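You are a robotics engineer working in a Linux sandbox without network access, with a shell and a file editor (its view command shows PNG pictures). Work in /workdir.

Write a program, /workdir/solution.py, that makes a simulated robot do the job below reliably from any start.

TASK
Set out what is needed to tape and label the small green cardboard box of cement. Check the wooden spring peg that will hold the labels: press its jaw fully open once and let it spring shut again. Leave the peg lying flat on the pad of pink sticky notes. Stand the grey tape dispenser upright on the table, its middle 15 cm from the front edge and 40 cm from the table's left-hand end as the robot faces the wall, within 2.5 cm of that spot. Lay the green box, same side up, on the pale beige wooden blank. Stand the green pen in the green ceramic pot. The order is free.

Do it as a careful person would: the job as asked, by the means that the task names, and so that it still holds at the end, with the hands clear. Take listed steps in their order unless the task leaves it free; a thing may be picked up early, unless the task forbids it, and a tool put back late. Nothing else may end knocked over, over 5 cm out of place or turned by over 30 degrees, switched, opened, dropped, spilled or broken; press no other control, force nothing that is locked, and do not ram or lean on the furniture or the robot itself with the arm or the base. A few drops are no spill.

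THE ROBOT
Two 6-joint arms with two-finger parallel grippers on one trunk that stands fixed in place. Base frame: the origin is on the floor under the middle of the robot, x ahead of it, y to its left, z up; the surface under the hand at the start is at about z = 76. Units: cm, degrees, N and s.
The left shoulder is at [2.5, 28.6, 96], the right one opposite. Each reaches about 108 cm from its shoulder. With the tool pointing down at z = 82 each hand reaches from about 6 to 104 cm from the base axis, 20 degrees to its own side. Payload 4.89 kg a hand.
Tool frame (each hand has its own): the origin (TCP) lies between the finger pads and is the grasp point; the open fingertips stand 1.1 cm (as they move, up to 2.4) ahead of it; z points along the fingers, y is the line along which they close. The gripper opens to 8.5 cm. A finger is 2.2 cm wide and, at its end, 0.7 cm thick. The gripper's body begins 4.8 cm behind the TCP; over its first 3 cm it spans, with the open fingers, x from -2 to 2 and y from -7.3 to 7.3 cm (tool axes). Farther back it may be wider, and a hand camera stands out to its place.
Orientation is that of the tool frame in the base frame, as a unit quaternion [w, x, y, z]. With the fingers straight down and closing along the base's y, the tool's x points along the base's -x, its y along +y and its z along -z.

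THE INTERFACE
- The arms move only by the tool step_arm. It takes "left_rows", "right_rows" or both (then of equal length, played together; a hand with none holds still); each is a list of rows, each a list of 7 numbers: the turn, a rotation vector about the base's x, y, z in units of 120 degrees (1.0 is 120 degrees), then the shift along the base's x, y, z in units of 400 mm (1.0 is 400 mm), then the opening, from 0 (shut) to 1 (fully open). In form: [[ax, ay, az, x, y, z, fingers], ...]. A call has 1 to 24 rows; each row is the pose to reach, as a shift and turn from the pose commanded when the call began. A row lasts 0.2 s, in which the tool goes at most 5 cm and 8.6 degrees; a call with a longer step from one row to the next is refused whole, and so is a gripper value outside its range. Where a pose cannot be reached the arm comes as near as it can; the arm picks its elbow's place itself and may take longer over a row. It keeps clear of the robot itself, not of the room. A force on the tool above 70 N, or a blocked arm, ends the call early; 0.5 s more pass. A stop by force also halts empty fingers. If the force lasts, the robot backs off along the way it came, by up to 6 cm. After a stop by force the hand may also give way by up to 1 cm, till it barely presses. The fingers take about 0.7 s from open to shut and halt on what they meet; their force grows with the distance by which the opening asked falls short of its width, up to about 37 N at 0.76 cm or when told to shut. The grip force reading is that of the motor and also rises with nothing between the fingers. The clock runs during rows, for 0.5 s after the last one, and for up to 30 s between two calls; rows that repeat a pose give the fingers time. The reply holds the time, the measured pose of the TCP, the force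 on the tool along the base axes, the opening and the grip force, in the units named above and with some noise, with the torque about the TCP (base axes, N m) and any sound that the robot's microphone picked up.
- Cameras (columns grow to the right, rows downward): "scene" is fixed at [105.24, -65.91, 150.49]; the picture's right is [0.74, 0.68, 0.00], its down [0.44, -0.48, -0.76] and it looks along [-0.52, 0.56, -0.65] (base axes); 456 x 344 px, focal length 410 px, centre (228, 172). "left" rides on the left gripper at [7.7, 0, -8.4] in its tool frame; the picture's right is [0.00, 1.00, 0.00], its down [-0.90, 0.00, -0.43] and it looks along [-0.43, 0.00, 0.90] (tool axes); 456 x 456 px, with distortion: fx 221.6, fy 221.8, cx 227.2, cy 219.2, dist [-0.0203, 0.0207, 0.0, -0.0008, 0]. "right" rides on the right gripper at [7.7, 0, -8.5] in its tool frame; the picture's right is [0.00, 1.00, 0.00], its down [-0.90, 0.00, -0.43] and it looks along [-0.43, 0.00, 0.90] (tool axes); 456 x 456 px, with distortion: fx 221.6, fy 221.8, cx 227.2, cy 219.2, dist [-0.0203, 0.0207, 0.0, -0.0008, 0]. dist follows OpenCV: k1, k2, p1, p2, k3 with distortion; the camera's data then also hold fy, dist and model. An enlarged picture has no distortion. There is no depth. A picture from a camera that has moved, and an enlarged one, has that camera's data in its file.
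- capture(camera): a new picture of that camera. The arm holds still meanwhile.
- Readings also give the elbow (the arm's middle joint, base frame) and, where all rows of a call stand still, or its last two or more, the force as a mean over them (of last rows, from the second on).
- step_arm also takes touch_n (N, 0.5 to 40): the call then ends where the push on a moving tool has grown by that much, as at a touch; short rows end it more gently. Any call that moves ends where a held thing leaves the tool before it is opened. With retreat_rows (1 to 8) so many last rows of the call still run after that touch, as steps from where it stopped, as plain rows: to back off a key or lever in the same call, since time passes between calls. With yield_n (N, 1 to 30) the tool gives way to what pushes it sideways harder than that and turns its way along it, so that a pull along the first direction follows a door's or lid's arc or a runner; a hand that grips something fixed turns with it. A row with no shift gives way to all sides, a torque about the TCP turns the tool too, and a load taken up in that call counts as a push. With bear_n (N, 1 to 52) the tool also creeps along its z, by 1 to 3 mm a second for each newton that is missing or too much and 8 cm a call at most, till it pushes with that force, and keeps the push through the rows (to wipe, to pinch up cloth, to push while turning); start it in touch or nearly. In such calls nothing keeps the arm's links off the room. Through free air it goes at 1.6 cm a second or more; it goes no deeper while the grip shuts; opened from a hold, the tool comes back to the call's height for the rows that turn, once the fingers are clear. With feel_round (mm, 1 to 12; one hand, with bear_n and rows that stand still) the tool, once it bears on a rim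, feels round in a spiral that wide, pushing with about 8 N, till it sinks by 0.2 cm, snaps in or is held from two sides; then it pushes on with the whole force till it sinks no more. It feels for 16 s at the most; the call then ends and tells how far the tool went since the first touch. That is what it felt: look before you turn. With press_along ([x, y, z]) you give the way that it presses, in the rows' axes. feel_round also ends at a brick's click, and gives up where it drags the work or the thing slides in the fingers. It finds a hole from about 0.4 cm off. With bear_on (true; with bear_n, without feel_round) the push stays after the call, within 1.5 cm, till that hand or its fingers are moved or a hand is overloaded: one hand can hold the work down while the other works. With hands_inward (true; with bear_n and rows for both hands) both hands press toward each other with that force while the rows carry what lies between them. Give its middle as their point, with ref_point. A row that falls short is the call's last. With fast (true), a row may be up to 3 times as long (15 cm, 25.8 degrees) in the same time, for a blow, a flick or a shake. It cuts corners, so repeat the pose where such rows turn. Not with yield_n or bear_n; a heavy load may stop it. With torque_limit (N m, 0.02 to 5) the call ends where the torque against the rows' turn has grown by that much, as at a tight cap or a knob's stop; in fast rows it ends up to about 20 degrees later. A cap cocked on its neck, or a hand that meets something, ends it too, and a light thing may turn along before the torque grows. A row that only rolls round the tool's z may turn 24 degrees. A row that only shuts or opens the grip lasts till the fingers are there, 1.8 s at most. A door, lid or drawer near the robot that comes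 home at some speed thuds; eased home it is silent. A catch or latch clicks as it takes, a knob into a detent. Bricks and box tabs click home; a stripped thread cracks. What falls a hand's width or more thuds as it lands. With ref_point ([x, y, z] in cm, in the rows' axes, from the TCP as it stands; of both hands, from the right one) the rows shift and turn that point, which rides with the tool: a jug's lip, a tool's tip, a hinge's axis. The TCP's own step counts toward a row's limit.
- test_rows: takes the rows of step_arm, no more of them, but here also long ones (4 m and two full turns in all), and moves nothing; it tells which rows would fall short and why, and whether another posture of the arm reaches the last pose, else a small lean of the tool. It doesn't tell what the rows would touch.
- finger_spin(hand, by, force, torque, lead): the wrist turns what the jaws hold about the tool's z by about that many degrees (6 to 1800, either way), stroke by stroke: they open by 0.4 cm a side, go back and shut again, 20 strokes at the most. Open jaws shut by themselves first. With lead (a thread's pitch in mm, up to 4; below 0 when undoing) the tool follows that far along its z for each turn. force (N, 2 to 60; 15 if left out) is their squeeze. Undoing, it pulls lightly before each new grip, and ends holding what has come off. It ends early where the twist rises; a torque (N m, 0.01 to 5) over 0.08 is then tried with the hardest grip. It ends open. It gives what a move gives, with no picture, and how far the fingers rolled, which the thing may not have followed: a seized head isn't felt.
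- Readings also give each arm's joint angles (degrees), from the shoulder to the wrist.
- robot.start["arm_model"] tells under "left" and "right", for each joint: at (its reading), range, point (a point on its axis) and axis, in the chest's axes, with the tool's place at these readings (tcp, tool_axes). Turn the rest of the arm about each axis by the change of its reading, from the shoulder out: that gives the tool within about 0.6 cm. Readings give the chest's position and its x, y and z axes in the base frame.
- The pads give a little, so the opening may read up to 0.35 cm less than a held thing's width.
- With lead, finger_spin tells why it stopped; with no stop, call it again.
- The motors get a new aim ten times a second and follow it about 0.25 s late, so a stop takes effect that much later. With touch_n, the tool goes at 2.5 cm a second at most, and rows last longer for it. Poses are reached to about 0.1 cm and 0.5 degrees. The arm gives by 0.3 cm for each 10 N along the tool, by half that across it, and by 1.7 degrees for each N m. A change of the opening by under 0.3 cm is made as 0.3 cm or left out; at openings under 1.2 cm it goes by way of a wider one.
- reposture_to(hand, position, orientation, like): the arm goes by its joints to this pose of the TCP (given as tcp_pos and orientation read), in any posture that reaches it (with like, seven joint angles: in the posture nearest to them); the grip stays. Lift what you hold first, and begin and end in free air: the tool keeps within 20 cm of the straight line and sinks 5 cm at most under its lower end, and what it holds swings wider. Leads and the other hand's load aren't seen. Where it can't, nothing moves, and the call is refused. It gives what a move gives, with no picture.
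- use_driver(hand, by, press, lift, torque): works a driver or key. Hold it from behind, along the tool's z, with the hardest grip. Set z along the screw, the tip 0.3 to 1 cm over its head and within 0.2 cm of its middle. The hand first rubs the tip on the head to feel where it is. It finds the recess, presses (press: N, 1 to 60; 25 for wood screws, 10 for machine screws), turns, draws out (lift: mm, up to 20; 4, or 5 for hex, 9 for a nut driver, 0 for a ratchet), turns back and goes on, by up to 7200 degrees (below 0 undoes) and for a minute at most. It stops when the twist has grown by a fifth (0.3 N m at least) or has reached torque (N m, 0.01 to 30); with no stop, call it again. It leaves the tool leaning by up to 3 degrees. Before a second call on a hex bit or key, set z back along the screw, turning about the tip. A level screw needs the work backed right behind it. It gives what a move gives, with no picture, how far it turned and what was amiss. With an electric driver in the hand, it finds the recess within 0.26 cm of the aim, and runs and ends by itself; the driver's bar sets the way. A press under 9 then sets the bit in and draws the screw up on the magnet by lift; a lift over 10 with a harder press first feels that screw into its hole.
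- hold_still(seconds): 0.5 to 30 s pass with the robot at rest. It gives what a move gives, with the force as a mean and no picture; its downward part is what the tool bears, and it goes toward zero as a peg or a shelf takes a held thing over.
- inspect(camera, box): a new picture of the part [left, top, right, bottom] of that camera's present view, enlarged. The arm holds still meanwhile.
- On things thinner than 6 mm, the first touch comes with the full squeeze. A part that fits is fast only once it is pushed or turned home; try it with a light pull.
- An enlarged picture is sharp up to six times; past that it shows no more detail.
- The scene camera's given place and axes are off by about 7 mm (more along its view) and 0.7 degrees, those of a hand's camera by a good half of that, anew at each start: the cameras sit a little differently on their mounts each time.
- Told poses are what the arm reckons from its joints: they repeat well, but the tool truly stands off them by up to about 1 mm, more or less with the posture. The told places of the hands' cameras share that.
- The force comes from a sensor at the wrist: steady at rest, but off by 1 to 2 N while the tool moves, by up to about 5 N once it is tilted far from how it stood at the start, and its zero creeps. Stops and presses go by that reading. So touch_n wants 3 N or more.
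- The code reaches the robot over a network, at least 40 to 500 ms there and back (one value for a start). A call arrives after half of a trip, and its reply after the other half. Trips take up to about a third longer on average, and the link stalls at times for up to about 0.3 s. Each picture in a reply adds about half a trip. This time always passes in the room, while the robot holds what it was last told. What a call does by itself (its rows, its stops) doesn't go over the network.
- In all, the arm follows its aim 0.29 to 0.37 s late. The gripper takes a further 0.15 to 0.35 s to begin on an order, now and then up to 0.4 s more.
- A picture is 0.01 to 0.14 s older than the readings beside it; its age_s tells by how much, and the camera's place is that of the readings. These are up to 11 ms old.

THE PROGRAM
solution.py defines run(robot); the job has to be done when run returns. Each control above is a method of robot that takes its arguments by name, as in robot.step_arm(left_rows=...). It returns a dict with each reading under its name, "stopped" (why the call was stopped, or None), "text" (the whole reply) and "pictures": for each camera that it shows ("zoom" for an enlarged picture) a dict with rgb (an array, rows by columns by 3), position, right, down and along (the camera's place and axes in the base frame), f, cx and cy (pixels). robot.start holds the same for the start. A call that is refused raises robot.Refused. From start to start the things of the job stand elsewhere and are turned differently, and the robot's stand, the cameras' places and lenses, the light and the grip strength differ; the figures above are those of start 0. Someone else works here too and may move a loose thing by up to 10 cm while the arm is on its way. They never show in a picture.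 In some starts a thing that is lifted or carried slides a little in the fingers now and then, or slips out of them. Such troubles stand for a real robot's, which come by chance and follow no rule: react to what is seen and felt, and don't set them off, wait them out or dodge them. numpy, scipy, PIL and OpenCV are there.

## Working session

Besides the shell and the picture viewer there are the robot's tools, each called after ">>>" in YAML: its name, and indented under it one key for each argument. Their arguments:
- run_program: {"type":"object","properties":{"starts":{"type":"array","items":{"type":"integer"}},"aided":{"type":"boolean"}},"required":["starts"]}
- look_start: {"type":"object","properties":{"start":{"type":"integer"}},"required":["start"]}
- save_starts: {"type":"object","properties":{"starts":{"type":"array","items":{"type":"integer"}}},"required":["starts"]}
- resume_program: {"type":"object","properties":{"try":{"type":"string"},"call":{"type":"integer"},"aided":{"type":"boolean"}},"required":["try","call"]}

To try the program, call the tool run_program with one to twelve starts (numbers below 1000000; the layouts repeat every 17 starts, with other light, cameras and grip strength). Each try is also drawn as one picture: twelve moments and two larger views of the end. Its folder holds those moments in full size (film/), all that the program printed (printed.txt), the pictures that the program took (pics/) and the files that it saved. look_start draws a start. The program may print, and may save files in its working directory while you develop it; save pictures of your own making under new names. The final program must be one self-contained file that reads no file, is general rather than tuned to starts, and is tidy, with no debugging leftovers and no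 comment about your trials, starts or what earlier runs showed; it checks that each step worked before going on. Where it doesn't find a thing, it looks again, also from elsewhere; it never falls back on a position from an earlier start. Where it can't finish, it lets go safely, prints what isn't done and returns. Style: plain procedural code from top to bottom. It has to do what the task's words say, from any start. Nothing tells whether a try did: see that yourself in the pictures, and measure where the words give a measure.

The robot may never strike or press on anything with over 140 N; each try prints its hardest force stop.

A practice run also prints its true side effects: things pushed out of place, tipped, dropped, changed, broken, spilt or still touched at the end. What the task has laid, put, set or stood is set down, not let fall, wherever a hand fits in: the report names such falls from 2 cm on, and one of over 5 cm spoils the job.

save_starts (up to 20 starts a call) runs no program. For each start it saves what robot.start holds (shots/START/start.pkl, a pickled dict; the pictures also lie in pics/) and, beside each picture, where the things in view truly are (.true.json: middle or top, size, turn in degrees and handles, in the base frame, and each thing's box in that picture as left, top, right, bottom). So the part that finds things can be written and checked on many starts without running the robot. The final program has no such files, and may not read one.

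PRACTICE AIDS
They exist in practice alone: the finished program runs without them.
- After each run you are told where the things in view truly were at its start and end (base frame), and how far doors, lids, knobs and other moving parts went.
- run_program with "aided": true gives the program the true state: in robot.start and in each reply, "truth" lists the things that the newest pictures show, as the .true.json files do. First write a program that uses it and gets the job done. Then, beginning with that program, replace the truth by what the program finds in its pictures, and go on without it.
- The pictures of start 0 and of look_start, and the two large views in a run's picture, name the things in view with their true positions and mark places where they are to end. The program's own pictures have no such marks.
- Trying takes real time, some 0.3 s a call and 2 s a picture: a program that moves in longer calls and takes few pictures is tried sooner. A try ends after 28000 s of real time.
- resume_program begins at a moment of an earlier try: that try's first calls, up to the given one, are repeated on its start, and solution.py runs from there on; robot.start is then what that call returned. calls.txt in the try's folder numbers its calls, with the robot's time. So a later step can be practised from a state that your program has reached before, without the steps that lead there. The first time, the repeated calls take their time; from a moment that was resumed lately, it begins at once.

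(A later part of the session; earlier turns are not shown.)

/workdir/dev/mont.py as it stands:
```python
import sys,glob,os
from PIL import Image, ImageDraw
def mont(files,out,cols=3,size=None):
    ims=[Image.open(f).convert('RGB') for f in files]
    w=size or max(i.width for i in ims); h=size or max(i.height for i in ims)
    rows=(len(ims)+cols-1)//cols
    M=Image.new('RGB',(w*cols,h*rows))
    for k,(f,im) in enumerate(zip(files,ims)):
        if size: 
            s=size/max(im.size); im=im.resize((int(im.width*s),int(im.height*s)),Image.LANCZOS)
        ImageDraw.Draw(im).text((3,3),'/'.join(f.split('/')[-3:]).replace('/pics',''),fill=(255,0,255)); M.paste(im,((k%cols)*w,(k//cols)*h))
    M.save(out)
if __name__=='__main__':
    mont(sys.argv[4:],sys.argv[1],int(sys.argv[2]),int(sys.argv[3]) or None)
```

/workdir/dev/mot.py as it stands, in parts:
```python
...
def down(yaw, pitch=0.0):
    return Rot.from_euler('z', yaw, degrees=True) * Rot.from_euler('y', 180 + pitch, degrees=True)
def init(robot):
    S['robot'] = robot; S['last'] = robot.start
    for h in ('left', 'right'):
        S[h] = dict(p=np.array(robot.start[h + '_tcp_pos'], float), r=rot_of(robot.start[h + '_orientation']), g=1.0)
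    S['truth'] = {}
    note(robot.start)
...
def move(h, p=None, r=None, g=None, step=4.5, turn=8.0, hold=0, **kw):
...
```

```bash
cd /workdir; d=$(ls -d runs/* | tail -1); cat $d/printed.txt | cut -c1-420; ls $d/pics/*.png
```

```text
{'stopped': None, 'text': 'right hand would fall short: row 2 (row 2: joint 3 at its end (1 is at the shoulder); short by 54.4 cm and 0.0 degrees; no clear posture reaches the last pose from here)', 'right hand would fall short': 'row 2 (row 2: joint 3 at its end (1 is at the shoulder); short by 54.4 cm and 0.0 degrees; no clear posture reaches the last pose from here)', 'truth': [{'name': 'peg jaw', 'centre': [57.6,
{'stopped': None, 'text': 'every row is in reach', 'every row is in reach': '', 'truth': [{'name': 'peg jaw', 'centre': [57.6, -28.2, 76.9], 'moves': 'turns', 'axis': [-0.79, -0.61, 0.0], 'pivot': [57.1, -27.6, 76.6], 'now': -0.0, 'shut_open': [0.0, 14.0]}, {'name': 'spring peg', 'centre': [57.2, -27.7, 76.3], 'size': [7.2, 1.0, 0.6], 'yaw': -52.0, 'tilt': 0, 'foot_top_z': [76.0, 76.6]}, {'name': 'sticky notes', 'cen
touch 1.0 [48.01, -39.96, 77.07] [0.1, -0.3, 0.7] [0.09, -0.03, 0.01] 8.53 0.7 stopped in row 10 (right hand): the force on the tool changed by as much as was asked; the commanded pose now lies on the row's line, as far along as the tool got ["stopped in row 10 (right hand): the force on the tool changed by as much as was asked; the commanded pose now lies on the row's line, as far along as the tool got"]
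 hold [48.0, -39.95, 77.08] [0.1, -0.4, 0.7] [0.06, -0.03, 0.01] 8.53 0.6 None []
touch 0.7 [48.01, -40.02, 77.9] [0.7, 0.4, 0.8] [-0.03, 0.03, 0.03] 5.92 0.1 stopped in row 8 (right hand): the force on the tool changed by as much as was asked; the commanded pose now lies on the row's line, as far along as the tool got ["stopped in row 8 (right hand): the force on the tool changed by as much as was asked; the commanded pose now lies on the row's line, as far along as the tool got"]
 hold [48.01, -40.02, 77.9] [0.9, -0.5, 0.2] [0.06, 0.09, 0.01] 5.92 0.1 None []
touch 0.3 [48.02, -39.98, 78.39] [0.2, -0.1, 0.2] [0.03, 0.0, 0.01] 2.52 0.1 stopped in row 6 (right hand): the force on the tool changed by as much as was asked; the commanded pose now lies on the row's line, as far along as the tool got ["stopped in row 6 (right hand): the force on the tool changed by as much as was asked; the commanded pose now lies on the row's line, as far along as the tool got"]
 hold [48.02, -39.98, 78.39] [0.0, -0.4, -0.2] [0.06, 0.01, 0.01] 2.52 0.1 None []
touch 0.0 [47.93, -40.05, 78.38] [0.1, 0.4, 0.6] [-0.03, -0.01, 0.0] 0.0 27.5 stopped in row 7 (right hand): the force on the tool changed by as much as was asked; the commanded pose now lies on the row's line, as far along as the tool got ["stopped in row 7 (right hand): the force on the tool changed by as much as was asked; the commanded pose now lies on the row's line, as far along as the tool got"]
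 hold [47.92, -40.04, 78.38] [-0.1, 0.3, -0.2] [-0.05, -0.01, 0.0] 0.0 27.8 None []
press 80.00 [55.08, -24.92, 79.95] [0.0, 0.4, 0.3] [-0.06, -0.01, 0.01] 0.0 21.4 None []
    [-0.0] [([57.2, -27.7, 76.3], 0, -52.0)]
press 79.85 [55.1, -24.93, 79.86] [0.3, 0.2, 0.0] [-0.03, 0.04, 0.01] 0.0 22.7 None []
    [-0.0] [([57.2, -27.7, 76.3], 0, -52.0)]
press 79.70 [55.08, -24.91, 79.65] [-0.3, -0.2, 0.2] [0.01, -0.04, 0.01] 0.0 21.8 None []
    [-0.0] [([57.2, -27.7, 76.3], 0, -52.0)]
press 79.55 [55.08, -24.93, 79.57] [-0.1, 0.0, 0.5] [-0.01, -0.01, 0.01] 0.0 22.0 None []
    [-0.0] [([57.2, -27.7, 76.3], 0, -52.0)]
press 79.40 [55.1, -24.92, 79.52] [-0.5, 0.1, 4.0] [-0.02, -0.01, 0.0] 0.0 26.4 None []
    [-0.0] [([57.2, -27.7, 76.3], 0, -52.0)]
press 79.25 [55.15, -24.9, 79.44] [-1.2, 0.2, 5.8] [-0.04, -0.08, 0.0] 0.0 27.1 None []
    [1.2] [([57.3, -27.7, 76.3], 1, -52.0)]
press 79.10 [55.16, -24.91, 79.33] [-1.2, 0.3, 6.3] [-0.06, -0.03, 0.0] 0.0 26.6 None []
    [3.2] [([57.3, -27.7, 76.3], 1, -52.0)]
press 78.95 [55.1, -24.89, 79.19] [0.7, 0.5, 7.0] [-0.09, 0.0, 0.02] 0.0 22.1 None []
    [5.5] [([57.2, -27.7, 76.3], 1, -52.0)]
press 78.80 [55.11, -24.89, 79.07] [-0.6, 0.5, 7.6] [-0.1, 0.02, 0.01] 0.0 21.3 None []
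    [7.5] [([57.3, -27.7, 76.3], 1, -52.0)]
press 78.65 [55.16, -24.89, 78.99] [-0.9, 0.0, 7.9] [-0.03, -0.01, 0.01] 0.0 21.6 None []
    [9.0] [([57.3, -27.7, 76.3], 1, -52.0)]
press 78.50 [55.14, -24.9, 78.86] [-0.5, 1.1, 8.4] [-0.09, -0.07, 0.02] 0.0 22.0 None []
    [11.5] [([57.3, -27.8, 76.3], 1, -52.0)]
press 78.35 [55.12, -24.91, 78.76] [0.6, -0.8, 9.2] [0.05, -0.02, 0.02] 0.0 22.0 None []
    [13.3] [([57.3, -27.7, 76.3], 1, -52.0)]
press 78.20 [55.14, -24.9, 78.71] [0.1, -0.6, 11.1] [0.0, -0.05, 0.02] 0.0 22.0 None []
    [14.0] [([57.3, -27.7, 76.3], 1, -52.0)]
press 78.05 [55.18, -24.92, 78.67] [-1.6, 0.5, 16.1] [0.0, -0.01, 0.0] 0.0 21.7 None []
    [14.0] [([57.3, -27.7, 76.3], 1, -52.0)]
up [55.02, -24.91, 83.94] [-0.1, -0.3, -0.2] [0.03, -0.01, -0.01] 0.0 21.9 None []
    [{'name': 'peg jaw', 'centre': [57.7, -28.2, 76.9], 'moves': 'turns', 'axis': [-0.79, -0.61, 0.0], 'pivot': [57.2, -27.6, 76.6], 'now': -0.0, 'shut_open': [0.0, 14.0]}] [{'name': 'spring peg', 'centre': [57.3, -27.7, 76.3], 'size': [7.2, 1.0, 0.6], 'yaw': -52.0, 'tilt': 0, 'foot_top_z': [76.0, 76.6]}]
at peg [57.21, -27.68, 78.53] [-0.3, -0.2, 0.5] [0.03, -0.04, 0.02] 3.0 0.0 None []
shut [57.21, -27.68, 78.55] [-0.3, -0.5, 0.9] [0.06, -0.06, 0.02] 0.97 36.9 None []
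lift [57.2, -27.66, 83.97] [-0.6, -0.5, -0.4] [0.07, -0.07, 0.0] 0.97 36.7 None []
    [{'name': 'peg jaw', 'centre': [57.7, -28.3, 82.4], 'moves': 'turns', 'axis': [-0.79, -0.61, 0.02], 'pivot': [57.2, -27.6, 82.0], 'now': -0.0, 'shut_open': [0.0, 14.0]}] [{'name': 'spring peg', 'centre': [57.3, -27.8, 81.7], 'size': [7.2, 1.0, 0.6], 'yaw': -52.0, 'tilt': 1, 'foot_top_z': [81.4, 82.0]}]
down [60.13, -37.76, 79.68] [0.1, 0.5, 0.8] [-0.07, -0.02, 0.02] 0.97 36.4 stopped in row 5 (right hand): the force on the tool changed by as much as was asked; the commanded pose now lies on the row's line, as far along as the tool got ["stopped in row 5 (right hand): the force on the tool changed by as much as was asked; the commanded pose now lies on the row's line, as far along as the tool got"]
open [60.13, -37.76, 79.68] [-0.3, 0.3, 0.1] [-0.05, -0.03, 0.01] 3.0 0.0 None []
    [{'name': 'peg jaw', 'centre': [60.4, -38.5, 77.9], 'moves': 'turns', 'axis': [-0.92, -0.39, 0.0], 'pivot': [60.1, -37.7, 77.6], 'now': -0.0, 'shut_open': [0.0, 14.0]}] [{'name': 'spring peg', 'centre': [60.2, -37.9, 77.3], 'size': [7.2, 1.0, 0.6], 'yaw': -67.0, 'tilt': 0, 'foot_top_z': [77.0, 77.6]}]
at disp [53.1, -6.42, 79.55] [-0.2, 0.2, 0.8] [-0.03, -0.05, 0.0] 8.53 0.0 None []
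shut [53.1, -6.4, 79.55] [1.2, 0.3, 0.7] [0.05, 0.08, 0.04] 5.8 37.2 None []
lift [53.09, -6.39, 83.02] [0.5, 0.0, -6.4] [-0.02, 0.05, -0.02] 5.8 36.2 None []
    [{'name': 'tape dispenser', 'centre': [53.1, -6.4, 83.1], 'size': [15.0, 5.8, 7.2], 'yaw': -90.0, 'tilt': 0, 'foot_top_z': [79.5, 86.7]}]
carry [54.99, 19.97, 83.01] [0.1, 0.0, 0.5] [0.0, -0.01, -0.02] 4.77 0.1 stopped in row 12 (left hand): the held thing left the tool; the commanded pose is now the measured one ['stopped in row 12 (left hand): the held thing left the tool; the commanded pose is now the measured one']
down [54.91, 19.96, 83.0] [0.2, -0.1, 0.3] [-0.05, -0.01, -0.06] 1.89 37.2 stopped in row 2 (left hand): the force on the tool changed by as much as was asked; the commanded pose now lies on the row's line, as far along as the tool got ["stopped in row 2 (left hand): the force on the tool changed by as much as was asked; the commanded pose now lies on the row's line, as far along as the tool got"]
open [55.02, 19.95, 83.02] [-0.1, 0.2, 0.4] [-0.04, -0.03, 0.0] 8.48 0.0 None []
    [{'name': 'tape dispenser', 'centre': [54.9, 19.0, 79.6], 'size': [15.0, 5.8, 7.2], 'yaw': -90.0, 'tilt': 0, 'foot_top_z': [76.0, 83.2]}]
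runs/003_start0/pics/000_left.png
runs/003_start0/pics/000_right.png
runs/003_start0/pics/000_scene.png
runs/003_start0/pics/026_zoom.png
runs/003_start0/pics/028_right.png
runs/003_start0/pics/029_zoom.png
runs/003_start0/pics/033_right.png
runs/003_start0/pics/035_right.png
runs/003_start0/pics/037_right.png
runs/003_start0/pics/039_right.png
runs/003_start0/pics/042_right.png
runs/003_start0/pics/044_right.png
runs/003_start0/pics/046_right.png
runs/003_start0/pics/048_right.png
runs/003_start0/pics/051_right.png
runs/003_start0/pics/053_right.png
runs/003_start0/pics/055_right.png
runs/003_start0/pics/057_right.png
runs/003_start0/pics/060_right.png
runs/003_start0/pics/062_right.png
runs/003_start0/pics/063_zoom.png
runs/003_start0/pics/065_right.png
runs/003_start0/pics/069_right.png
runs/003_start0/pics/072_right.png
runs/003_start0/pics/075_right.png
runs/003_start0/pics/081_right.png
runs/003_start0/pics/086_left.png
runs/003_start0/pics/090_left.png
runs/003_start0/pics/091_zoom.png
runs/003_start0/pics/097_left.png
```

```bash
cd /workdir; p=runs/003_start0/pics; python3 dev/mont.py out/a.png 4 400 $p/026_zoom.png $p/028_right.png $p/029_zoom.png $p/063_zoom.png $p/069_right.png $p/075_right.png $p/086_left.png $p/091_zoom.png
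```

```text
(no output)
```

View /workdir/out/a.png

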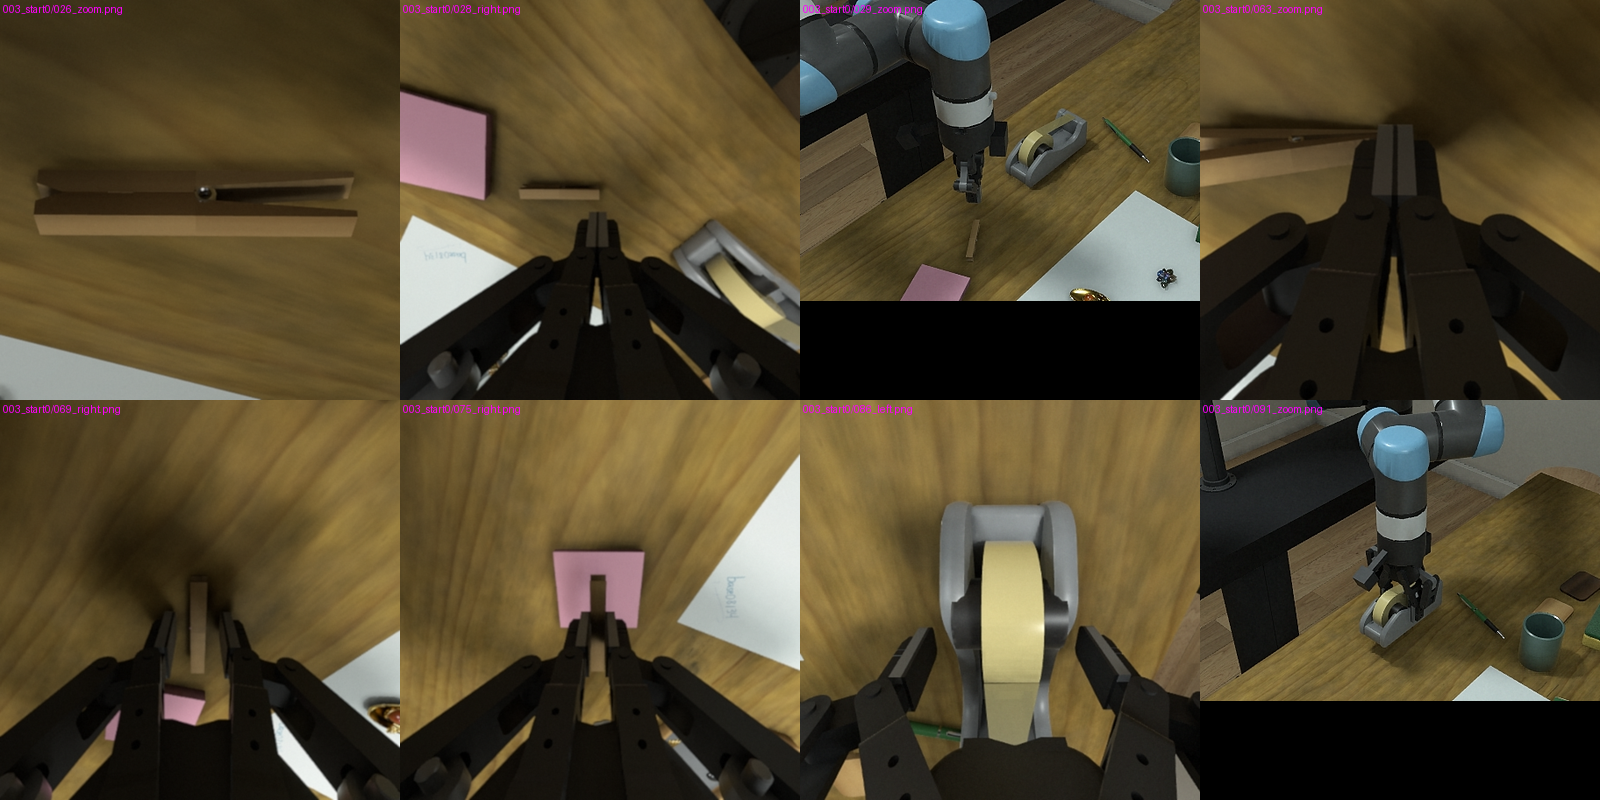

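```bash
cd /workdir; cat > dev/e3.py <<'E'
def run(robot):
    init(robot)
    import json
    tf = [t for t in robot.start['truth'] if t['name']=='table front']
    front = tf[0]['top'][0]-13 if tf else 35
    log=[]
    def shot(h, tag):
        r = robot.capture(camera=h)
        log.append(dict(tag=tag, hand=h, pic=r['pictures'][h], truth=r['truth'], tcp=r[h+'_tcp_pos'], q=r[h+'_orientation']))
    move('right', [front+8,-42,108], down(0))
    move('left', [40,45,108], down(0)); shot('left','edges')
    for x,y,p in [(26,44,0),(42,40,-10),(42,14,-10),(26,16,0),(8,16,0)]:
        move('left',[front+x,y,108], down(0,p)); shot('left','survey')
    move('left',[40,50,108], down(0))
    for x,y,p in [(8,-42,0),(26,-42,0),(42,-38,-10),(42,-12,-10),(26,-12,0),(8,-12,0)]:
        move('right',[front+x,y,108], down(0,p)); shot('right','survey')
    pickle.dump(log, open('log.pkl','wb'))
    if abs(robot.start['pictures']['scene']['position'][0]-51.72)<0.5:
        move('left',[40,60,125], down(0))
        for yaw,g in [(90,1),(90,0.5),(90,0),(0,0)]:
            move('right',[52,-10,95], down(yaw), g, hold=5)
            c=robot.start['pictures']['scene']; d=np.array([52,-10,103])-c['position']
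            u=c['cx']+c['f']*(d@c['right'])/(d@c['along']); v=c['cy']+c['f']*(d@c['down'])/(d@c['along'])
            robot.inspect(camera='scene', box=[int(u-80),max(0,int(v-80)),int(u+80),int(v+80)])
E
cat dev/mot.py dev/e3.py > solution.py
```

```text
(no output)
```

>>> run_program:
  starts: [2,18,20,21,22,23,24,25]
  aided: true

```text
start 2: the program crashed; ended at 5 s after 3 calls; force stops 0; side effects: none; picture: runs/004_start2/film.png
truly, at the start (base frame, cm): peg jaw middle [64.5, -29.8, 76.9], turned to -0.0 degrees (shut 0.0, open 14.0); spring peg middle [63.9, -30.1, 76.3], turned 25.0 degrees; sticky notes middle [50.5, -14.3, 76.5], turned -128.0 degrees; tape dispenser middle [55.9, 10.8, 79.6], turned -90.0 degrees; table front top [53.0, -5.0, 76.0], turned -90.0 degrees; pen middle [62.0, 22.0, 76.5], turned -90.0 degrees; stick pot middle [81.7, 17.8, 79.7], turned -175.0 degrees; cement box middle [85.6, 8.6, 78.3], turned 23.0 degrees; wood blank middle [81.3, 41.8, 76.3], turned 1.0 degrees; wood blank middle [70.0, 41.0, 76.3], turned -94.0 degrees; sponge middle [80.0, 32.0, 77.6]
truly, at the end (base frame, cm): peg jaw middle [64.5, -29.8, 76.9], turned to -0.0 degrees (shut 0.0, open 14.0); spring peg middle [63.9, -30.1, 76.3], turned 25.0 degrees; sticky notes middle [50.5, -14.3, 76.5], turned -128.0 degrees; tape dispenser middle [55.9, 10.8, 79.6], turned -90.0 degrees; table front top [53.0, -5.0, 76.0], turned -90.0 degrees; pen middle [62.0, 22.0, 76.5], turned -90.0 degrees; stick pot middle [81.7, 17.8, 79.7], turned -175.0 degrees; cement box middle [85.5, 8.7, 78.3], turned 24.0 degrees; wood blank middle [81.3, 41.8, 76.3], turned 1.0 degrees; brooch base middle [70.3, -43.5, 76.1], turned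 -77.0 degrees; brooch base middle [70.0, -35.5, 76.1], turned -90.0 degrees; brooch base middle [70.6, -51.5, 76.1], turned -64.0 degrees; bezel cup middle [69.3, -59.4, 76.2], turned -70.0 degrees; wood blank middle [70.0, 41.0, 76.3], turned -94.0 degrees; metal leaf middle [79.8, -41.5, 76.7], turned 66.0 degrees; bezel cup middle [69.3, -65.6, 76.2], turned -115.0 degrees
truly, parts that move: peg jaw turns from 0 (shut) to 14 (open) degrees: -0 at the start, -0 to -0 on the way, -0 at the end
Traceback (most recent call last):
  File "solution.py", line 51, in run
    move('left', [40,45,108], down(0)); shot('left','edges')
                                        ~~~~^^^^^^^^^^^^^^^^
  File "solution.py", line 49, in shot
    log.append(dict(tag=tag, hand=h, pic=r['pictures'][h], truth=r['truth'], tcp=r[h+'_tcp_pos'], q=r[h+'_orientation']))
                                                                                 ~^^^^^^^^^^^^^^
KeyError: 'left_tcp_pos'

start 18: the program crashed; ended at 4 s after 3 calls; force stops 0; side effects: none; picture: runs/004_start18/film.png
truly, at the start (base frame, cm): peg jaw middle [48.8, -17.4, 76.9], turned to -0.0 degrees (shut 0.0, open 14.0); sticky notes middle [36.2, -4.8, 76.5], turned 57.0 degrees; tape dispenser middle [47.2, -1.2, 79.6], turned -90.0 degrees; table front top [43.0, -20.0, 76.0], turned -90.0 degrees; pen middle [54.3, 3.5, 76.5], turned -100.0 degrees; stick pot middle [61.8, 6.5, 79.7], turned -173.0 degrees; cement box middle [77.0, -7.2, 78.3], turned 7.0 degrees; wood blank middle [61.3, 36.3, 76.3], turned -14.0 degrees; wood blank middle [60.0, 26.0, 76.3], turned -94.0 degrees; polishing cloth middle [66.0, 49.0, 76.1], its own corners [[58.2, 55.3, 76.1], [59.6, 41.5,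 76.1], [73.4, 43.1, 76.1], [71.8, 56.8, 76.1]], 96% lying open; sponge middle [70.0, 17.0, 77.6]; spoon brooch middle [72.7, -21.8, 77.0], turned -90.0 degrees; crystal cluster middle [72.4, -14.0, 76.5], turned -90.0 degrees; paper sheet middle [73.0, -20.2, 76.0], its own corners [[59.1, -2.4, 76.0], [59.1, -38.0, 76.0], [87.0, -38.0, 76.0], [87.0, -2.4, 76.0]], 100% lying open; epoxy resin bottle cap middle [83.2, -29.8, 87.1], turned -88.0 degrees; cement box flap middle [71.8, -7.8, 77.2], turned to -0.0 degrees (shut 0.0, open 150.0)
truly, at the end (base frame, cm): peg jaw middle [48.8, -17.4, 76.9], turned to -0.0 degrees (shut 0.0, open 14.0); spring peg middle [48.4, -17.9, 76.3], turned 49.0 degrees; sticky notes middle [36.2, -4.8, 76.5], turned 57.0 degrees; tape dispenser middle [47.2, -1.2, 79.6], turned -90.0 degrees; table front top [43.0, -20.0, 76.0], turned -90.0 degrees; pen middle [54.3, 3.5, 76.5], turned -100.0 degrees; stick pot middle [61.8, 6.5, 79.7], turned -173.0 degrees; cement box middle [77.0, -7.1, 78.3], turned 9.0 degrees; wood blank middle [61.3, 36.3, 76.3], turned -14.0 degrees; brooch base middle [60.0, -50.5, 76.1], turned -90.0 degrees; polishing cloth middle [66.0, 49.0, 76.1], its own corners [[58.2, 55.3, 76.1], [59.6, 41.5, 76.1], [73.4, 43.1, 76.1], [71.8, 56.8, 76.1]], 96% lying open; wood blank middle [60.0, 26.0, 76.3], turned -94.0 degrees; brooch base middle [60.3, -58.5, 76.1], turned -77.0 degrees
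truly, parts that move: peg jaw turns from 0 (shut) to 14 (open) degrees: -0 at the start, -0 to -0 on the way, -0 at the end; cement box flap turns from 0 (shut) to 150 (open) degrees: -0 at the start, -0 to -0 on the way, -0 at the end
Traceback (most recent call last):
  File "solution.py", line 51, in run
    move('left', [40,45,108], down(0)); shot('left','edges')
                                        ~~~~^^^^^^^^^^^^^^^^
  File "solution.py", line 49, in shot
    log.append(dict(tag=tag, hand=h, pic=r['pictures'][h], truth=r['truth'], tcp=r[h+'_tcp_pos'], q=r[h+'_orientation']))
                                                                                 ~^^^^^^^^^^^^^^
KeyError: 'left_tcp_pos'

start 20: the program crashed; ended at 5 s after 3 calls; force stops 0; side effects: none; picture: runs/004_start20/film.png
truly, at the start (base frame, cm): peg jaw middle [68.8, -5.6, 76.9], turned to -0.0 degrees (shut 0.0, open 14.0); spring peg middle [68.4, -6.1, 76.3], turned 49.0 degrees; sticky notes middle [50.8, -38.2, 76.5], turned 167.0 degrees; tape dispenser middle [56.8, 7.3, 79.6], turned -90.0 degrees; table front top [58.0, -10.0, 76.0], turned -90.0 degrees; pen middle [62.4, 18.2, 76.5], turned 169.0 degrees; stick pot middle [76.2, 14.0, 79.7], turned -99.0 degrees; cement box middle [87.3, 5.3, 78.3], turned -107.0 degrees; wood blank middle [75.0, 25.0, 76.3], turned -87.0 degrees; wood blank middle [75.0, 36.0, 76.3], turned -94.0 degrees
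truly, at the end (base frame, cm): peg jaw middle [68.8, -5.6, 76.9], turned to -0.0 degrees (shut 0.0, open 14.0); spring peg middle [68.4, -6.1, 76.3], turned 49.0 degrees; sticky notes middle [50.8, -38.2, 76.5], turned 167.0 degrees; tape dispenser middle [56.8, 7.3, 79.6], turned -90.0 degrees; table front top [58.0, -10.0, 76.0], turned -90.0 degrees; pen middle [62.4, 18.2, 76.5], turned 169.0 degrees; stick pot middle [76.2, 14.0, 79.7], turned -99.0 degrees; cement box middle [87.3, 5.3, 78.3], turned -107.0 degrees; wood blank middle [75.0, 25.0, 76.3], turned -87.0 degrees; brooch base middle [75.0, -40.5, 76.1], turned -90.0 degrees; brooch base middle [75.3, -48.5, 76.1], turned -77.0 degrees; brooch base middle [75.6, -56.5, 76.1], turned -64.0 degrees; bezel cup middle [74.3, -64.4, 76.2], turned -70.0 degrees; cabochon middle [85.1, -41.2, 76.8], turned -162.0 degrees; metal leaf middle [84.8, -46.5, 76.7], turned 66.0 degrees
truly, parts that move: peg jaw turns from 0 (shut) to 14 (open) degrees: -0 at the start, -0 to -0 on the way, -0 at the end
Traceback (most recent call last):
  File "solution.py", line 51, in run
    move('left', [40,45,108], down(0)); shot('left','edges')
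                                        ~~~~^^^^^^^^^^^^^^^^
  File "solution.py", line 49, in shot
    log.append(dict(tag=tag, hand=h, pic=r['pictures'][h], truth=r['truth'], tcp=r[h+'_tcp_pos'], q=r[h+'_orientation']))
                                                                                 ~^^^^^^^^^^^^^^
KeyError: 'left_tcp_pos'

start 21: the program crashed; ended at 4 s after 3 calls; force stops 0; side effects: none; picture: runs/004_start21/film.png
truly, at the start (base frame, cm): peg jaw middle [64.0, -38.2, 76.9], turned to -0.0 degrees (shut 0.0, open 14.0); spring peg middle [63.9, -37.6, 76.3], turned -82.0 degrees; sticky notes middle [47.7, -30.9, 76.5], turned -153.0 degrees; tape dispenser middle [54.3, -11.5, 79.6], turned -90.0 degrees; table front top [53.0, -20.0, 76.0], turned -90.0 degrees; pen middle [59.3, 4.2, 76.5], turned -92.0 degrees; stick pot middle [68.0, 2.9, 79.7], turned 87.0 degrees; cement box middle [87.2, -2.8, 78.3], turned -56.0 degrees; wood blank middle [70.0, 15.0, 76.3], turned -87.0 degrees; brooch base middle [70.0, -50.5, 76.1], turned -90.0 degrees; wood blank middle [70.0, 26.0, 76.3], turned -94.0 degrees; sponge middle [80.0, 17.0, 77.6]; spoon brooch middle [82.7, -21.8, 77.0], turned -90.0 degrees
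truly, at the end (base frame, cm): peg jaw middle [64.0, -38.2, 76.9], turned to -0.0 degrees (shut 0.0, open 14.0); spring peg middle [63.9, -37.6, 76.3], turned -82.0 degrees; sticky notes middle [47.7, -30.9, 76.5], turned -153.0 degrees; tape dispenser middle [54.3, -11.5, 79.6], turned -90.0 degrees; table front top [53.0, -20.0, 76.0], turned -90.0 degrees; pen middle [59.3, 4.2, 76.5], turned -92.0 degrees; stick pot middle [68.0, 2.9, 79.7], turned 87.0 degrees; cement box middle [87.2, -2.8, 78.3], turned -56.0 degrees; wood blank middle [70.0, 15.0, 76.3], turned -87.0 degrees; brooch base middle [70.0, -50.5, 76.1], turned -90.0 degrees; brooch base middle [70.3, -58.5, 76.1], turned -77.0 degrees
truly, parts that move: peg jaw turns from 0 (shut) to 14 (open) degrees: -0 at the start, -0 to -0 on the way, -0 at the end
Traceback (most recent call last):
  File "solution.py", line 51, in run
    move('left', [40,45,108], down(0)); shot('left','edges')
                                        ~~~~^^^^^^^^^^^^^^^^
  File "solution.py", line 49, in shot
    log.append(dict(tag=tag, hand=h, pic=r['pictures'][h], truth=r['truth'], tcp=r[h+'_tcp_pos'], q=r[h+'_orientation']))
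                                                                                 ~^^^^^^^^^^^^^^
KeyError: 'left_tcp_pos'

start 22: the program crashed; ended at 4 s after 3 calls; force stops 0; side effects: none; picture: runs/004_start22/film.png
truly, at the start (base frame, cm): peg jaw middle [51.5, -45.1, 76.9], turned to -0.0 degrees (shut 0.0, open 14.0); spring peg middle [52.1, -44.9, 76.3], turned -165.0 degrees; sticky notes middle [38.9, -0.1, 76.5], turned 39.0 degrees; tape dispenser middle [53.1, -6.6, 79.6], turned -90.0 degrees; table front top [48.0, -15.0, 76.0], turned -90.0 degrees; pen middle [59.6, 8.7, 76.5], turned 179.0 degrees; stick pot middle [72.5, 7.9, 79.7], turned 165.0 degrees; cement box middle [84.6, 0.3, 78.3], turned 87.0 degrees; wood blank middle [65.0, 20.0, 76.3], turned -87.0 degrees; wood blank middle [65.0, 31.0, 76.3], turned -94.0 degrees; sponge middle [75.0, 22.0, 77.6]; glue brush middle [83.5, 28.0, 76.5], turned -82.0 degrees
truly, at the end (base frame, cm): peg jaw middle [51.5, -45.1, 76.9], turned to -0.0 degrees (shut 0.0, open 14.0); spring peg middle [52.1, -44.9, 76.3], turned -165.0 degrees; sticky notes middle [38.9, -0.1, 76.5], turned 39.0 degrees; tape dispenser middle [53.1, -6.6, 79.6], turned -90.0 degrees; table front top [48.0, -15.0, 76.0], turned -90.0 degrees; pen middle [59.6, 8.7, 76.5], turned 179.0 degrees; stick pot middle [72.5, 7.9, 79.7], turned 165.0 degrees; cement box middle [84.6, 0.3, 78.3], turned 87.0 degrees; wood blank middle [65.0, 20.0, 76.3], turned -87.0 degrees; brooch base middle [65.0, -45.5, 76.1], turned -90.0 degrees; brooch base middle [65.3, -53.5, 76.1], turned -77.0 degrees; wood blank middle [65.0, 31.0, 76.3], turned -94.0 degrees; brooch base middle [65.6,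 -61.5, 76.1], turned -64.0 degrees; cabochon middle [75.1, -46.2, 76.8], turned -162.0 degrees
truly, parts that move: peg jaw turns from 0 (shut) to 14 (open) degrees: -0 at the start, -0 to -0 on the way, -0 at the end
Traceback (most recent call last):
  File "solution.py", line 51, in run
    move('left', [40,45,108], down(0)); shot('left','edges')
                                        ~~~~^^^^^^^^^^^^^^^^
  File "solution.py", line 49, in shot
    log.append(dict(tag=tag, hand=h, pic=r['pictures'][h], truth=r['truth'], tcp=r[h+'_tcp_pos'], q=r[h+'_orientation']))
                                                                                 ~^^^^^^^^^^^^^^
KeyError: 'left_tcp_pos'

start 23: the program crashed; ended at 4 s after 3 calls; force stops 0; side effects: none; picture: runs/004_start23/film.png
truly, at the start (base frame, cm): peg jaw middle [64.2, -21.1, 76.9], turned to -0.0 degrees (shut 0.0, open 14.0); spring peg middle [63.7, -20.7, 76.3], turned -37.0 degrees; sticky notes middle [63.7, -31.2, 76.5], turned -162.0 degrees; tape dispenser middle [56.4, 4.9, 79.6], turned -90.0 degrees; table front top [53.0, -10.0, 76.0], turned -90.0 degrees; pen middle [62.0, 17.0, 76.5], turned -90.0 degrees; stick pot middle [79.4, 15.5, 79.7], turned 16.0 degrees; cement box middle [86.5, 1.4, 78.3], turned -91.0 degrees; wood blank middle [67.9, 18.7, 76.3], turned 78.0 degrees; brooch base middle [70.0, -40.5, 76.1], turned -90.0 degrees; epoxy resin bottle cap middle [93.1, -19.8, 87.1], turned -88.0 degrees; wood blank middle [70.0, 36.0, 76.3], turned -94.0 degrees
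truly, at the end (base frame, cm): peg jaw middle [64.2, -21.1, 76.9], turned to -0.0 degrees (shut 0.0, open 14.0); spring peg middle [63.7, -20.7, 76.3], turned -37.0 degrees; sticky notes middle [63.7, -31.2, 76.5], turned -162.0 degrees; tape dispenser middle [56.4, 4.9, 79.6], turned -90.0 degrees; table front top [53.0, -10.0, 76.0], turned -90.0 degrees; pen middle [62.0, 17.0, 76.5], turned -90.0 degrees; stick pot middle [79.4, 15.5, 79.7], turned 16.0 degrees; cement box middle [86.5, 1.4, 78.3], turned -91.0 degrees; wood blank middle [67.9, 18.7, 76.3], turned 78.0 degrees; brooch base middle [70.0, -40.5, 76.1], turned -90.0 degrees; brooch base middle [70.3, -48.5, 76.1], turned -77.0 degrees; brooch base middle [70.6, -56.5, 76.1], turned -64.0 degrees; bezel cup middle [69.3, -64.4, 76.2], turned -70.0 degrees; wood blank middle [70.0, 36.0, 76.3], turned -94.0 degrees; cabochon middle [80.1, -41.2, 76.8], turned -162.0 degrees; metal leaf middle [79.8, -46.5, 76.7], turned 66.0 degrees
truly, parts that move: peg jaw turns from 0 (shut) to 14 (open) degrees: -0 at the start, -0 to -0 on the way, -0 at the end
Traceback (most recent call last):
  File "solution.py", line 51, in run
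    move('left', [40,45,108], down(0)); shot('left','edges')
                                        ~~~~^^^^^^^^^^^^^^^^
  File "solution.py", line 49, in shot
    log.append(dict(tag=tag, hand=h, pic=r['pictures'][h], truth=r['truth'], tcp=r[h+'_tcp_pos'], q=r[h+'_orientation']))
                                                                                 ~^^^^^^^^^^^^^^
KeyError: 'left_tcp_pos'

start 24: the program crashed; ended at 5 s after 3 calls; force stops 0; side effects: none; picture: runs/004_start24/film.png
truly, at the start (base frame, cm): peg jaw middle [53.7, -38.6, 76.9], turned to -0.0 degrees (shut 0.0, open 14.0); sticky notes middle [35.1, -49.2, 76.5], turned 85.0 degrees; tape dispenser middle [46.3, -11.3, 79.6], turned -90.0 degrees; table front top [43.0, -20.0, 76.0], turned -90.0 degrees; pen middle [49.7, 4.5, 76.5], turned 156.0 degrees; stick pot middle [66.4, 3.6, 79.7], turned 92.0 degrees; cement box middle [65.1, -6.3, 78.3], turned -118.0 degrees; wood blank middle [70.2, 29.9, 76.3], turned 115.0 degrees; epoxy resin bottle cap middle [83.1, -29.8, 87.1], turned -88.0 degrees; wood blank middle [60.0, 26.0, 76.3], turned -94.0 degrees; epoxy resin bottle middle [83.1, -29.8, 81.8], turned -88.0 degrees; brooch base middle [60.0, -50.5, 76.1], turned -90.0 degrees; sponge middle [70.0, 17.0, 77.6]; cabochon middle [70.1, -51.2, 76.8], turned -162.0 degrees; spoon brooch middle [72.7, -21.8, 77.0], turned -90.0 degrees; metal leaf middle [75.2, -52.0, 76.7], turned 143.0 degrees
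truly, at the end (base frame, cm): peg jaw middle [53.7, -38.6, 76.9], turned to -0.0 degrees (shut 0.0, open 14.0); spring peg middle [53.6, -39.2, 76.3], turned 76.0 degrees; sticky notes middle [35.1, -49.2, 76.5], turned 85.0 degrees; tape dispenser middle [46.3, -11.3, 79.6], turned -90.0 degrees; table front top [43.0, -20.0, 76.0], turned -90.0 degrees; pen middle [49.7, 4.5, 76.5], turned 156.0 degrees; stick pot middle [66.4, 3.6, 79.7], turned 92.0 degrees; cement box middle [65.0, -6.2, 78.4], turned -117.0 degrees; wood blank middle [70.2, 29.9, 76.3], turned 115.0 degrees; brooch base middle [60.0, -50.5, 76.1], turned -90.0 degrees; polishing cloth middle [66.0, 49.0, 76.1], its own corners [[58.2, 55.3, 76.1], [59.6, 41.5, 76.1], [73.4, 43.1, 76.1], [71.8, 56.8, 76.1]], 96% lying open; wood blank middle [60.0, 26.0, 76.3], turned -94.0 degrees; brooch base middle [60.3, -58.5, 76.1], turned -77.0 degrees
truly, parts that move: peg jaw turns from 0 (shut) to 14 (open) degrees: -0 at the start, -0 to -0 on the way, -0 at the end
Traceback (most recent call last):
  File "solution.py", line 51, in run
    move('left', [40,45,108], down(0)); shot('left','edges')
                                        ~~~~^^^^^^^^^^^^^^^^
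  File "solution.py", line 49, in shot
    log.append(dict(tag=tag, hand=h, pic=r['pictures'][h], truth=r['truth'], tcp=r[h+'_tcp_pos'], q=r[h+'_orientation']))
                                                                                 ~^^^^^^^^^^^^^^
KeyError: 'left_tcp_pos'

start 25: the program crashed; ended at 5 s after 3 calls; force stops 0; side effects: none; picture: runs/004_start25/film.png
truly, at the start (base frame, cm): peg jaw middle [62.3, -22.8, 76.9], turned to -0.0 degrees (shut 0.0, open 14.0); spring peg middle [62.9, -22.9, 76.3], turned 174.0 degrees; sticky notes middle [61.7, -36.0, 76.5], turned 180.0 degrees; tape dispenser middle [57.8, 1.1, 79.6], turned -90.0 degrees; table front top [53.0, -10.0, 76.0], turned -90.0 degrees; pen middle [65.1, 13.7, 76.5], turned -161.0 degrees; stick pot middle [84.6, 15.8, 79.7], turned 170.0 degrees; cement box middle [79.6, 5.8, 78.3], turned 38.0 degrees; wood blank middle [68.0, 45.9, 76.3], turned -175.0 degrees; epoxy resin bottle cap middle [93.1, -19.8, 87.1], turned -88.0 degrees; brooch base middle [70.0, -40.5, 76.1], turned -90.0 degrees; cabochon middle [80.1, -41.2, 76.8], turned -162.0 degrees; brooch base middle [70.3, -48.5, 76.1], turned -77.0 degrees; spoon brooch middle [82.7, -11.8, 77.0], turned -90.0 degrees; epoxy resin bottle middle [93.1, -19.8, 81.8], turned -88.0 degrees; metal leaf middle [79.8, -46.5, 76.7], turned 66.0 degrees
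truly, at the end (base frame, cm): peg jaw middle [62.3, -22.8, 76.9], turned to -0.0 degrees (shut 0.0, open 14.0); spring peg middle [62.9, -22.9, 76.3], turned 174.0 degrees; sticky notes middle [61.7, -36.0, 76.5], turned 180.0 degrees; tape dispenser middle [57.8, 1.1, 79.6], turned -90.0 degrees; table front top [53.0, -10.0, 76.0], turned -90.0 degrees; pen middle [65.1, 13.7, 76.5], turned -161.0 degrees; stick pot middle [84.6, 15.8, 79.7], turned 170.0 degrees; cement box middle [79.6, 5.8, 78.3], turned 38.0 degrees; wood blank middle [68.0, 45.9, 76.3], turned -175.0 degrees; brooch base middle [70.0, -40.5, 76.1], turned -90.0 degrees; brooch base middle [70.3, -48.5, 76.1], turned -77.0 degrees; brooch base middle [70.6, -56.5, 76.1], turned -64.0 degrees; bezel cup middle [69.3, -64.4, 76.2], turned -70.0 degrees; wood blank middle [70.0, 36.0, 76.3], turned -94.0 degrees; cabochon middle [80.1, -41.2, 76.8], turned -162.0 degrees; metal leaf middle [79.8, -46.5, 76.7], turned 66.0 degrees
truly, parts that move: peg jaw turns from 0 (shut) to 14 (open) degrees: -0 at the start, -0 to -0 on the way, -0 at the end
Traceback (most recent call last):
  File "solution.py", line 51, in run
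    move('left', [40,45,108], down(0)); shot('left','edges')
                                        ~~~~^^^^^^^^^^^^^^^^
  File "solution.py", line 49, in shot
    log.append(dict(tag=tag, hand=h, pic=r['pictures'][h], truth=r['truth'], tcp=r[h+'_tcp_pos'], q=r[h+'_orientation']))
                                                                                 ~^^^^^^^^^^^^^^
KeyError: 'left_tcp_pos'
```

```bash
cd /workdir; ls runs runs/*start2
```

```text
runs:
002_start0
003_start0
004_start18
004_start2
004_start20
004_start21
004_start22
004_start23
004_start24
004_start25

runs/004_start2:
calls.txt
film
film.png
pics
printed.txt
solution.py
```

```bash
cd /workdir; rm -rf runs/004_*; sed -i "s/, tcp=r\[h+'_tcp_pos'\], q=r\[h+'_orientation'\]//" dev/e3.py; cat dev/mot.py dev/e3.py > solution.py
```

```text
(no output)
```

>>> run_program:
  starts: [2]
  aided: true

```text
start 2: the program ran to its end; ended at 54 s after 35 calls; force stops 0; side effects: none; picture: runs/005_start2/film.png
truly, at the start (base frame, cm): peg jaw middle [64.5, -29.8, 76.9], turned to -0.0 degrees (shut 0.0, open 14.0); spring peg middle [63.9, -30.1, 76.3], turned 25.0 degrees; sticky notes middle [50.5, -14.3, 76.5], turned -128.0 degrees; tape dispenser middle [55.9, 10.8, 79.6], turned -90.0 degrees; table front top [53.0, -5.0, 76.0], turned -90.0 degrees; pen middle [62.0, 22.0, 76.5], turned -90.0 degrees; stick pot middle [81.7, 17.8, 79.7], turned -175.0 degrees; cement box middle [85.6, 8.6, 78.3], turned 23.0 degrees; wood blank middle [81.3, 41.8, 76.3], turned 1.0 degrees; wood blank middle [70.0, 41.0, 76.3], turned -94.0 degrees; sponge middle [80.0, 32.0, 77.6]
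truly, at the end (base frame, cm): peg jaw middle [64.5, -29.8, 76.9], turned to -0.0 degrees (shut 0.0, open 14.0); spring peg middle [63.9, -30.1, 76.3], turned 25.0 degrees; sticky notes middle [50.5, -14.3, 76.5], turned -128.0 degrees; tape dispenser middle [55.9, 10.8, 79.6], turned -90.0 degrees; table front top [53.0, -5.0, 76.0], turned -90.0 degrees; pen middle [62.0, 22.0, 76.5], turned -90.0 degrees; stick pot middle [81.7, 17.8, 79.7], turned -175.0 degrees; cement box middle [85.5, 8.7, 78.3], turned 24.0 degrees; wood blank middle [81.3, 41.8, 76.3], turned 1.0 degrees; spoon brooch middle [82.7, -6.8, 77.0], turned -90.0 degrees; brooch base middle [70.0, -35.5, 76.1], turned -90.0 degrees; paper sheet middle [83.0, -5.2, 76.0], its own corners [[69.1, 12.6, 76.0], [69.1, -23.0, 76.0], [97.0, -23.0, 76.0], [97.0, 12.6, 76.0]], 100% lying open; crystal cluster middle [82.4, 1.0, 76.5], turned -90.0 degrees; cement box flap middle [80.7, 6.6, 77.1], turned to -0.0 degrees (shut 0.0, open 150.0); epoxy resin bottle cap middle [93.2, -14.8, 87.1], turned -88.0 degrees; cabochon middle [80.1, -36.2, 76.8], turned -162.0 degrees
truly, parts that move: peg jaw turns from 0 (shut) to 14 (open) degrees: -0 at the start, -0 to -0 on the way, -0 at the end; top right findings cabinet drawer slides from 0 (shut) to 125 (open) mm: 0 at the start, 0 to 0 on the way, 0 at the end; top third findings cabinet drawer slides from 0 (shut) to 125 (open) mm: 0 at the start, 0 to 0 on the way, 0 at the end; cement box flap turns from 0 (shut) to 150 (open) degrees: -0 at the start, -0 to -0 on the way, -0 at the end
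```

```bash
cd /workdir; d=$(ls -d runs/* | tail -1); ls $d; python3 dev/mont.py out/a.png 4 0 $d/pics/*zoom.png;  python3 dev/mont.py out/b.png 4 342 $(ls $d/pics/*left.png $d/pics/*right.png | grep -v 000_); cat $(ls $d/pics/*zoom.json | head -1)
```

```text
calls.txt
film
film.png
log.pkl
pics
printed.txt
solution.py
{"position": [51.72, -71.6, 144.59], "right": [1.0, -0.009, 0.0], "down": [-0.0056, -0.6224, -0.7826], "along": [0.007, 0.7826, -0.6225], "f": 769.7, "cx": 232.3, "cy": 232.2, "age_s": 0.087}
```

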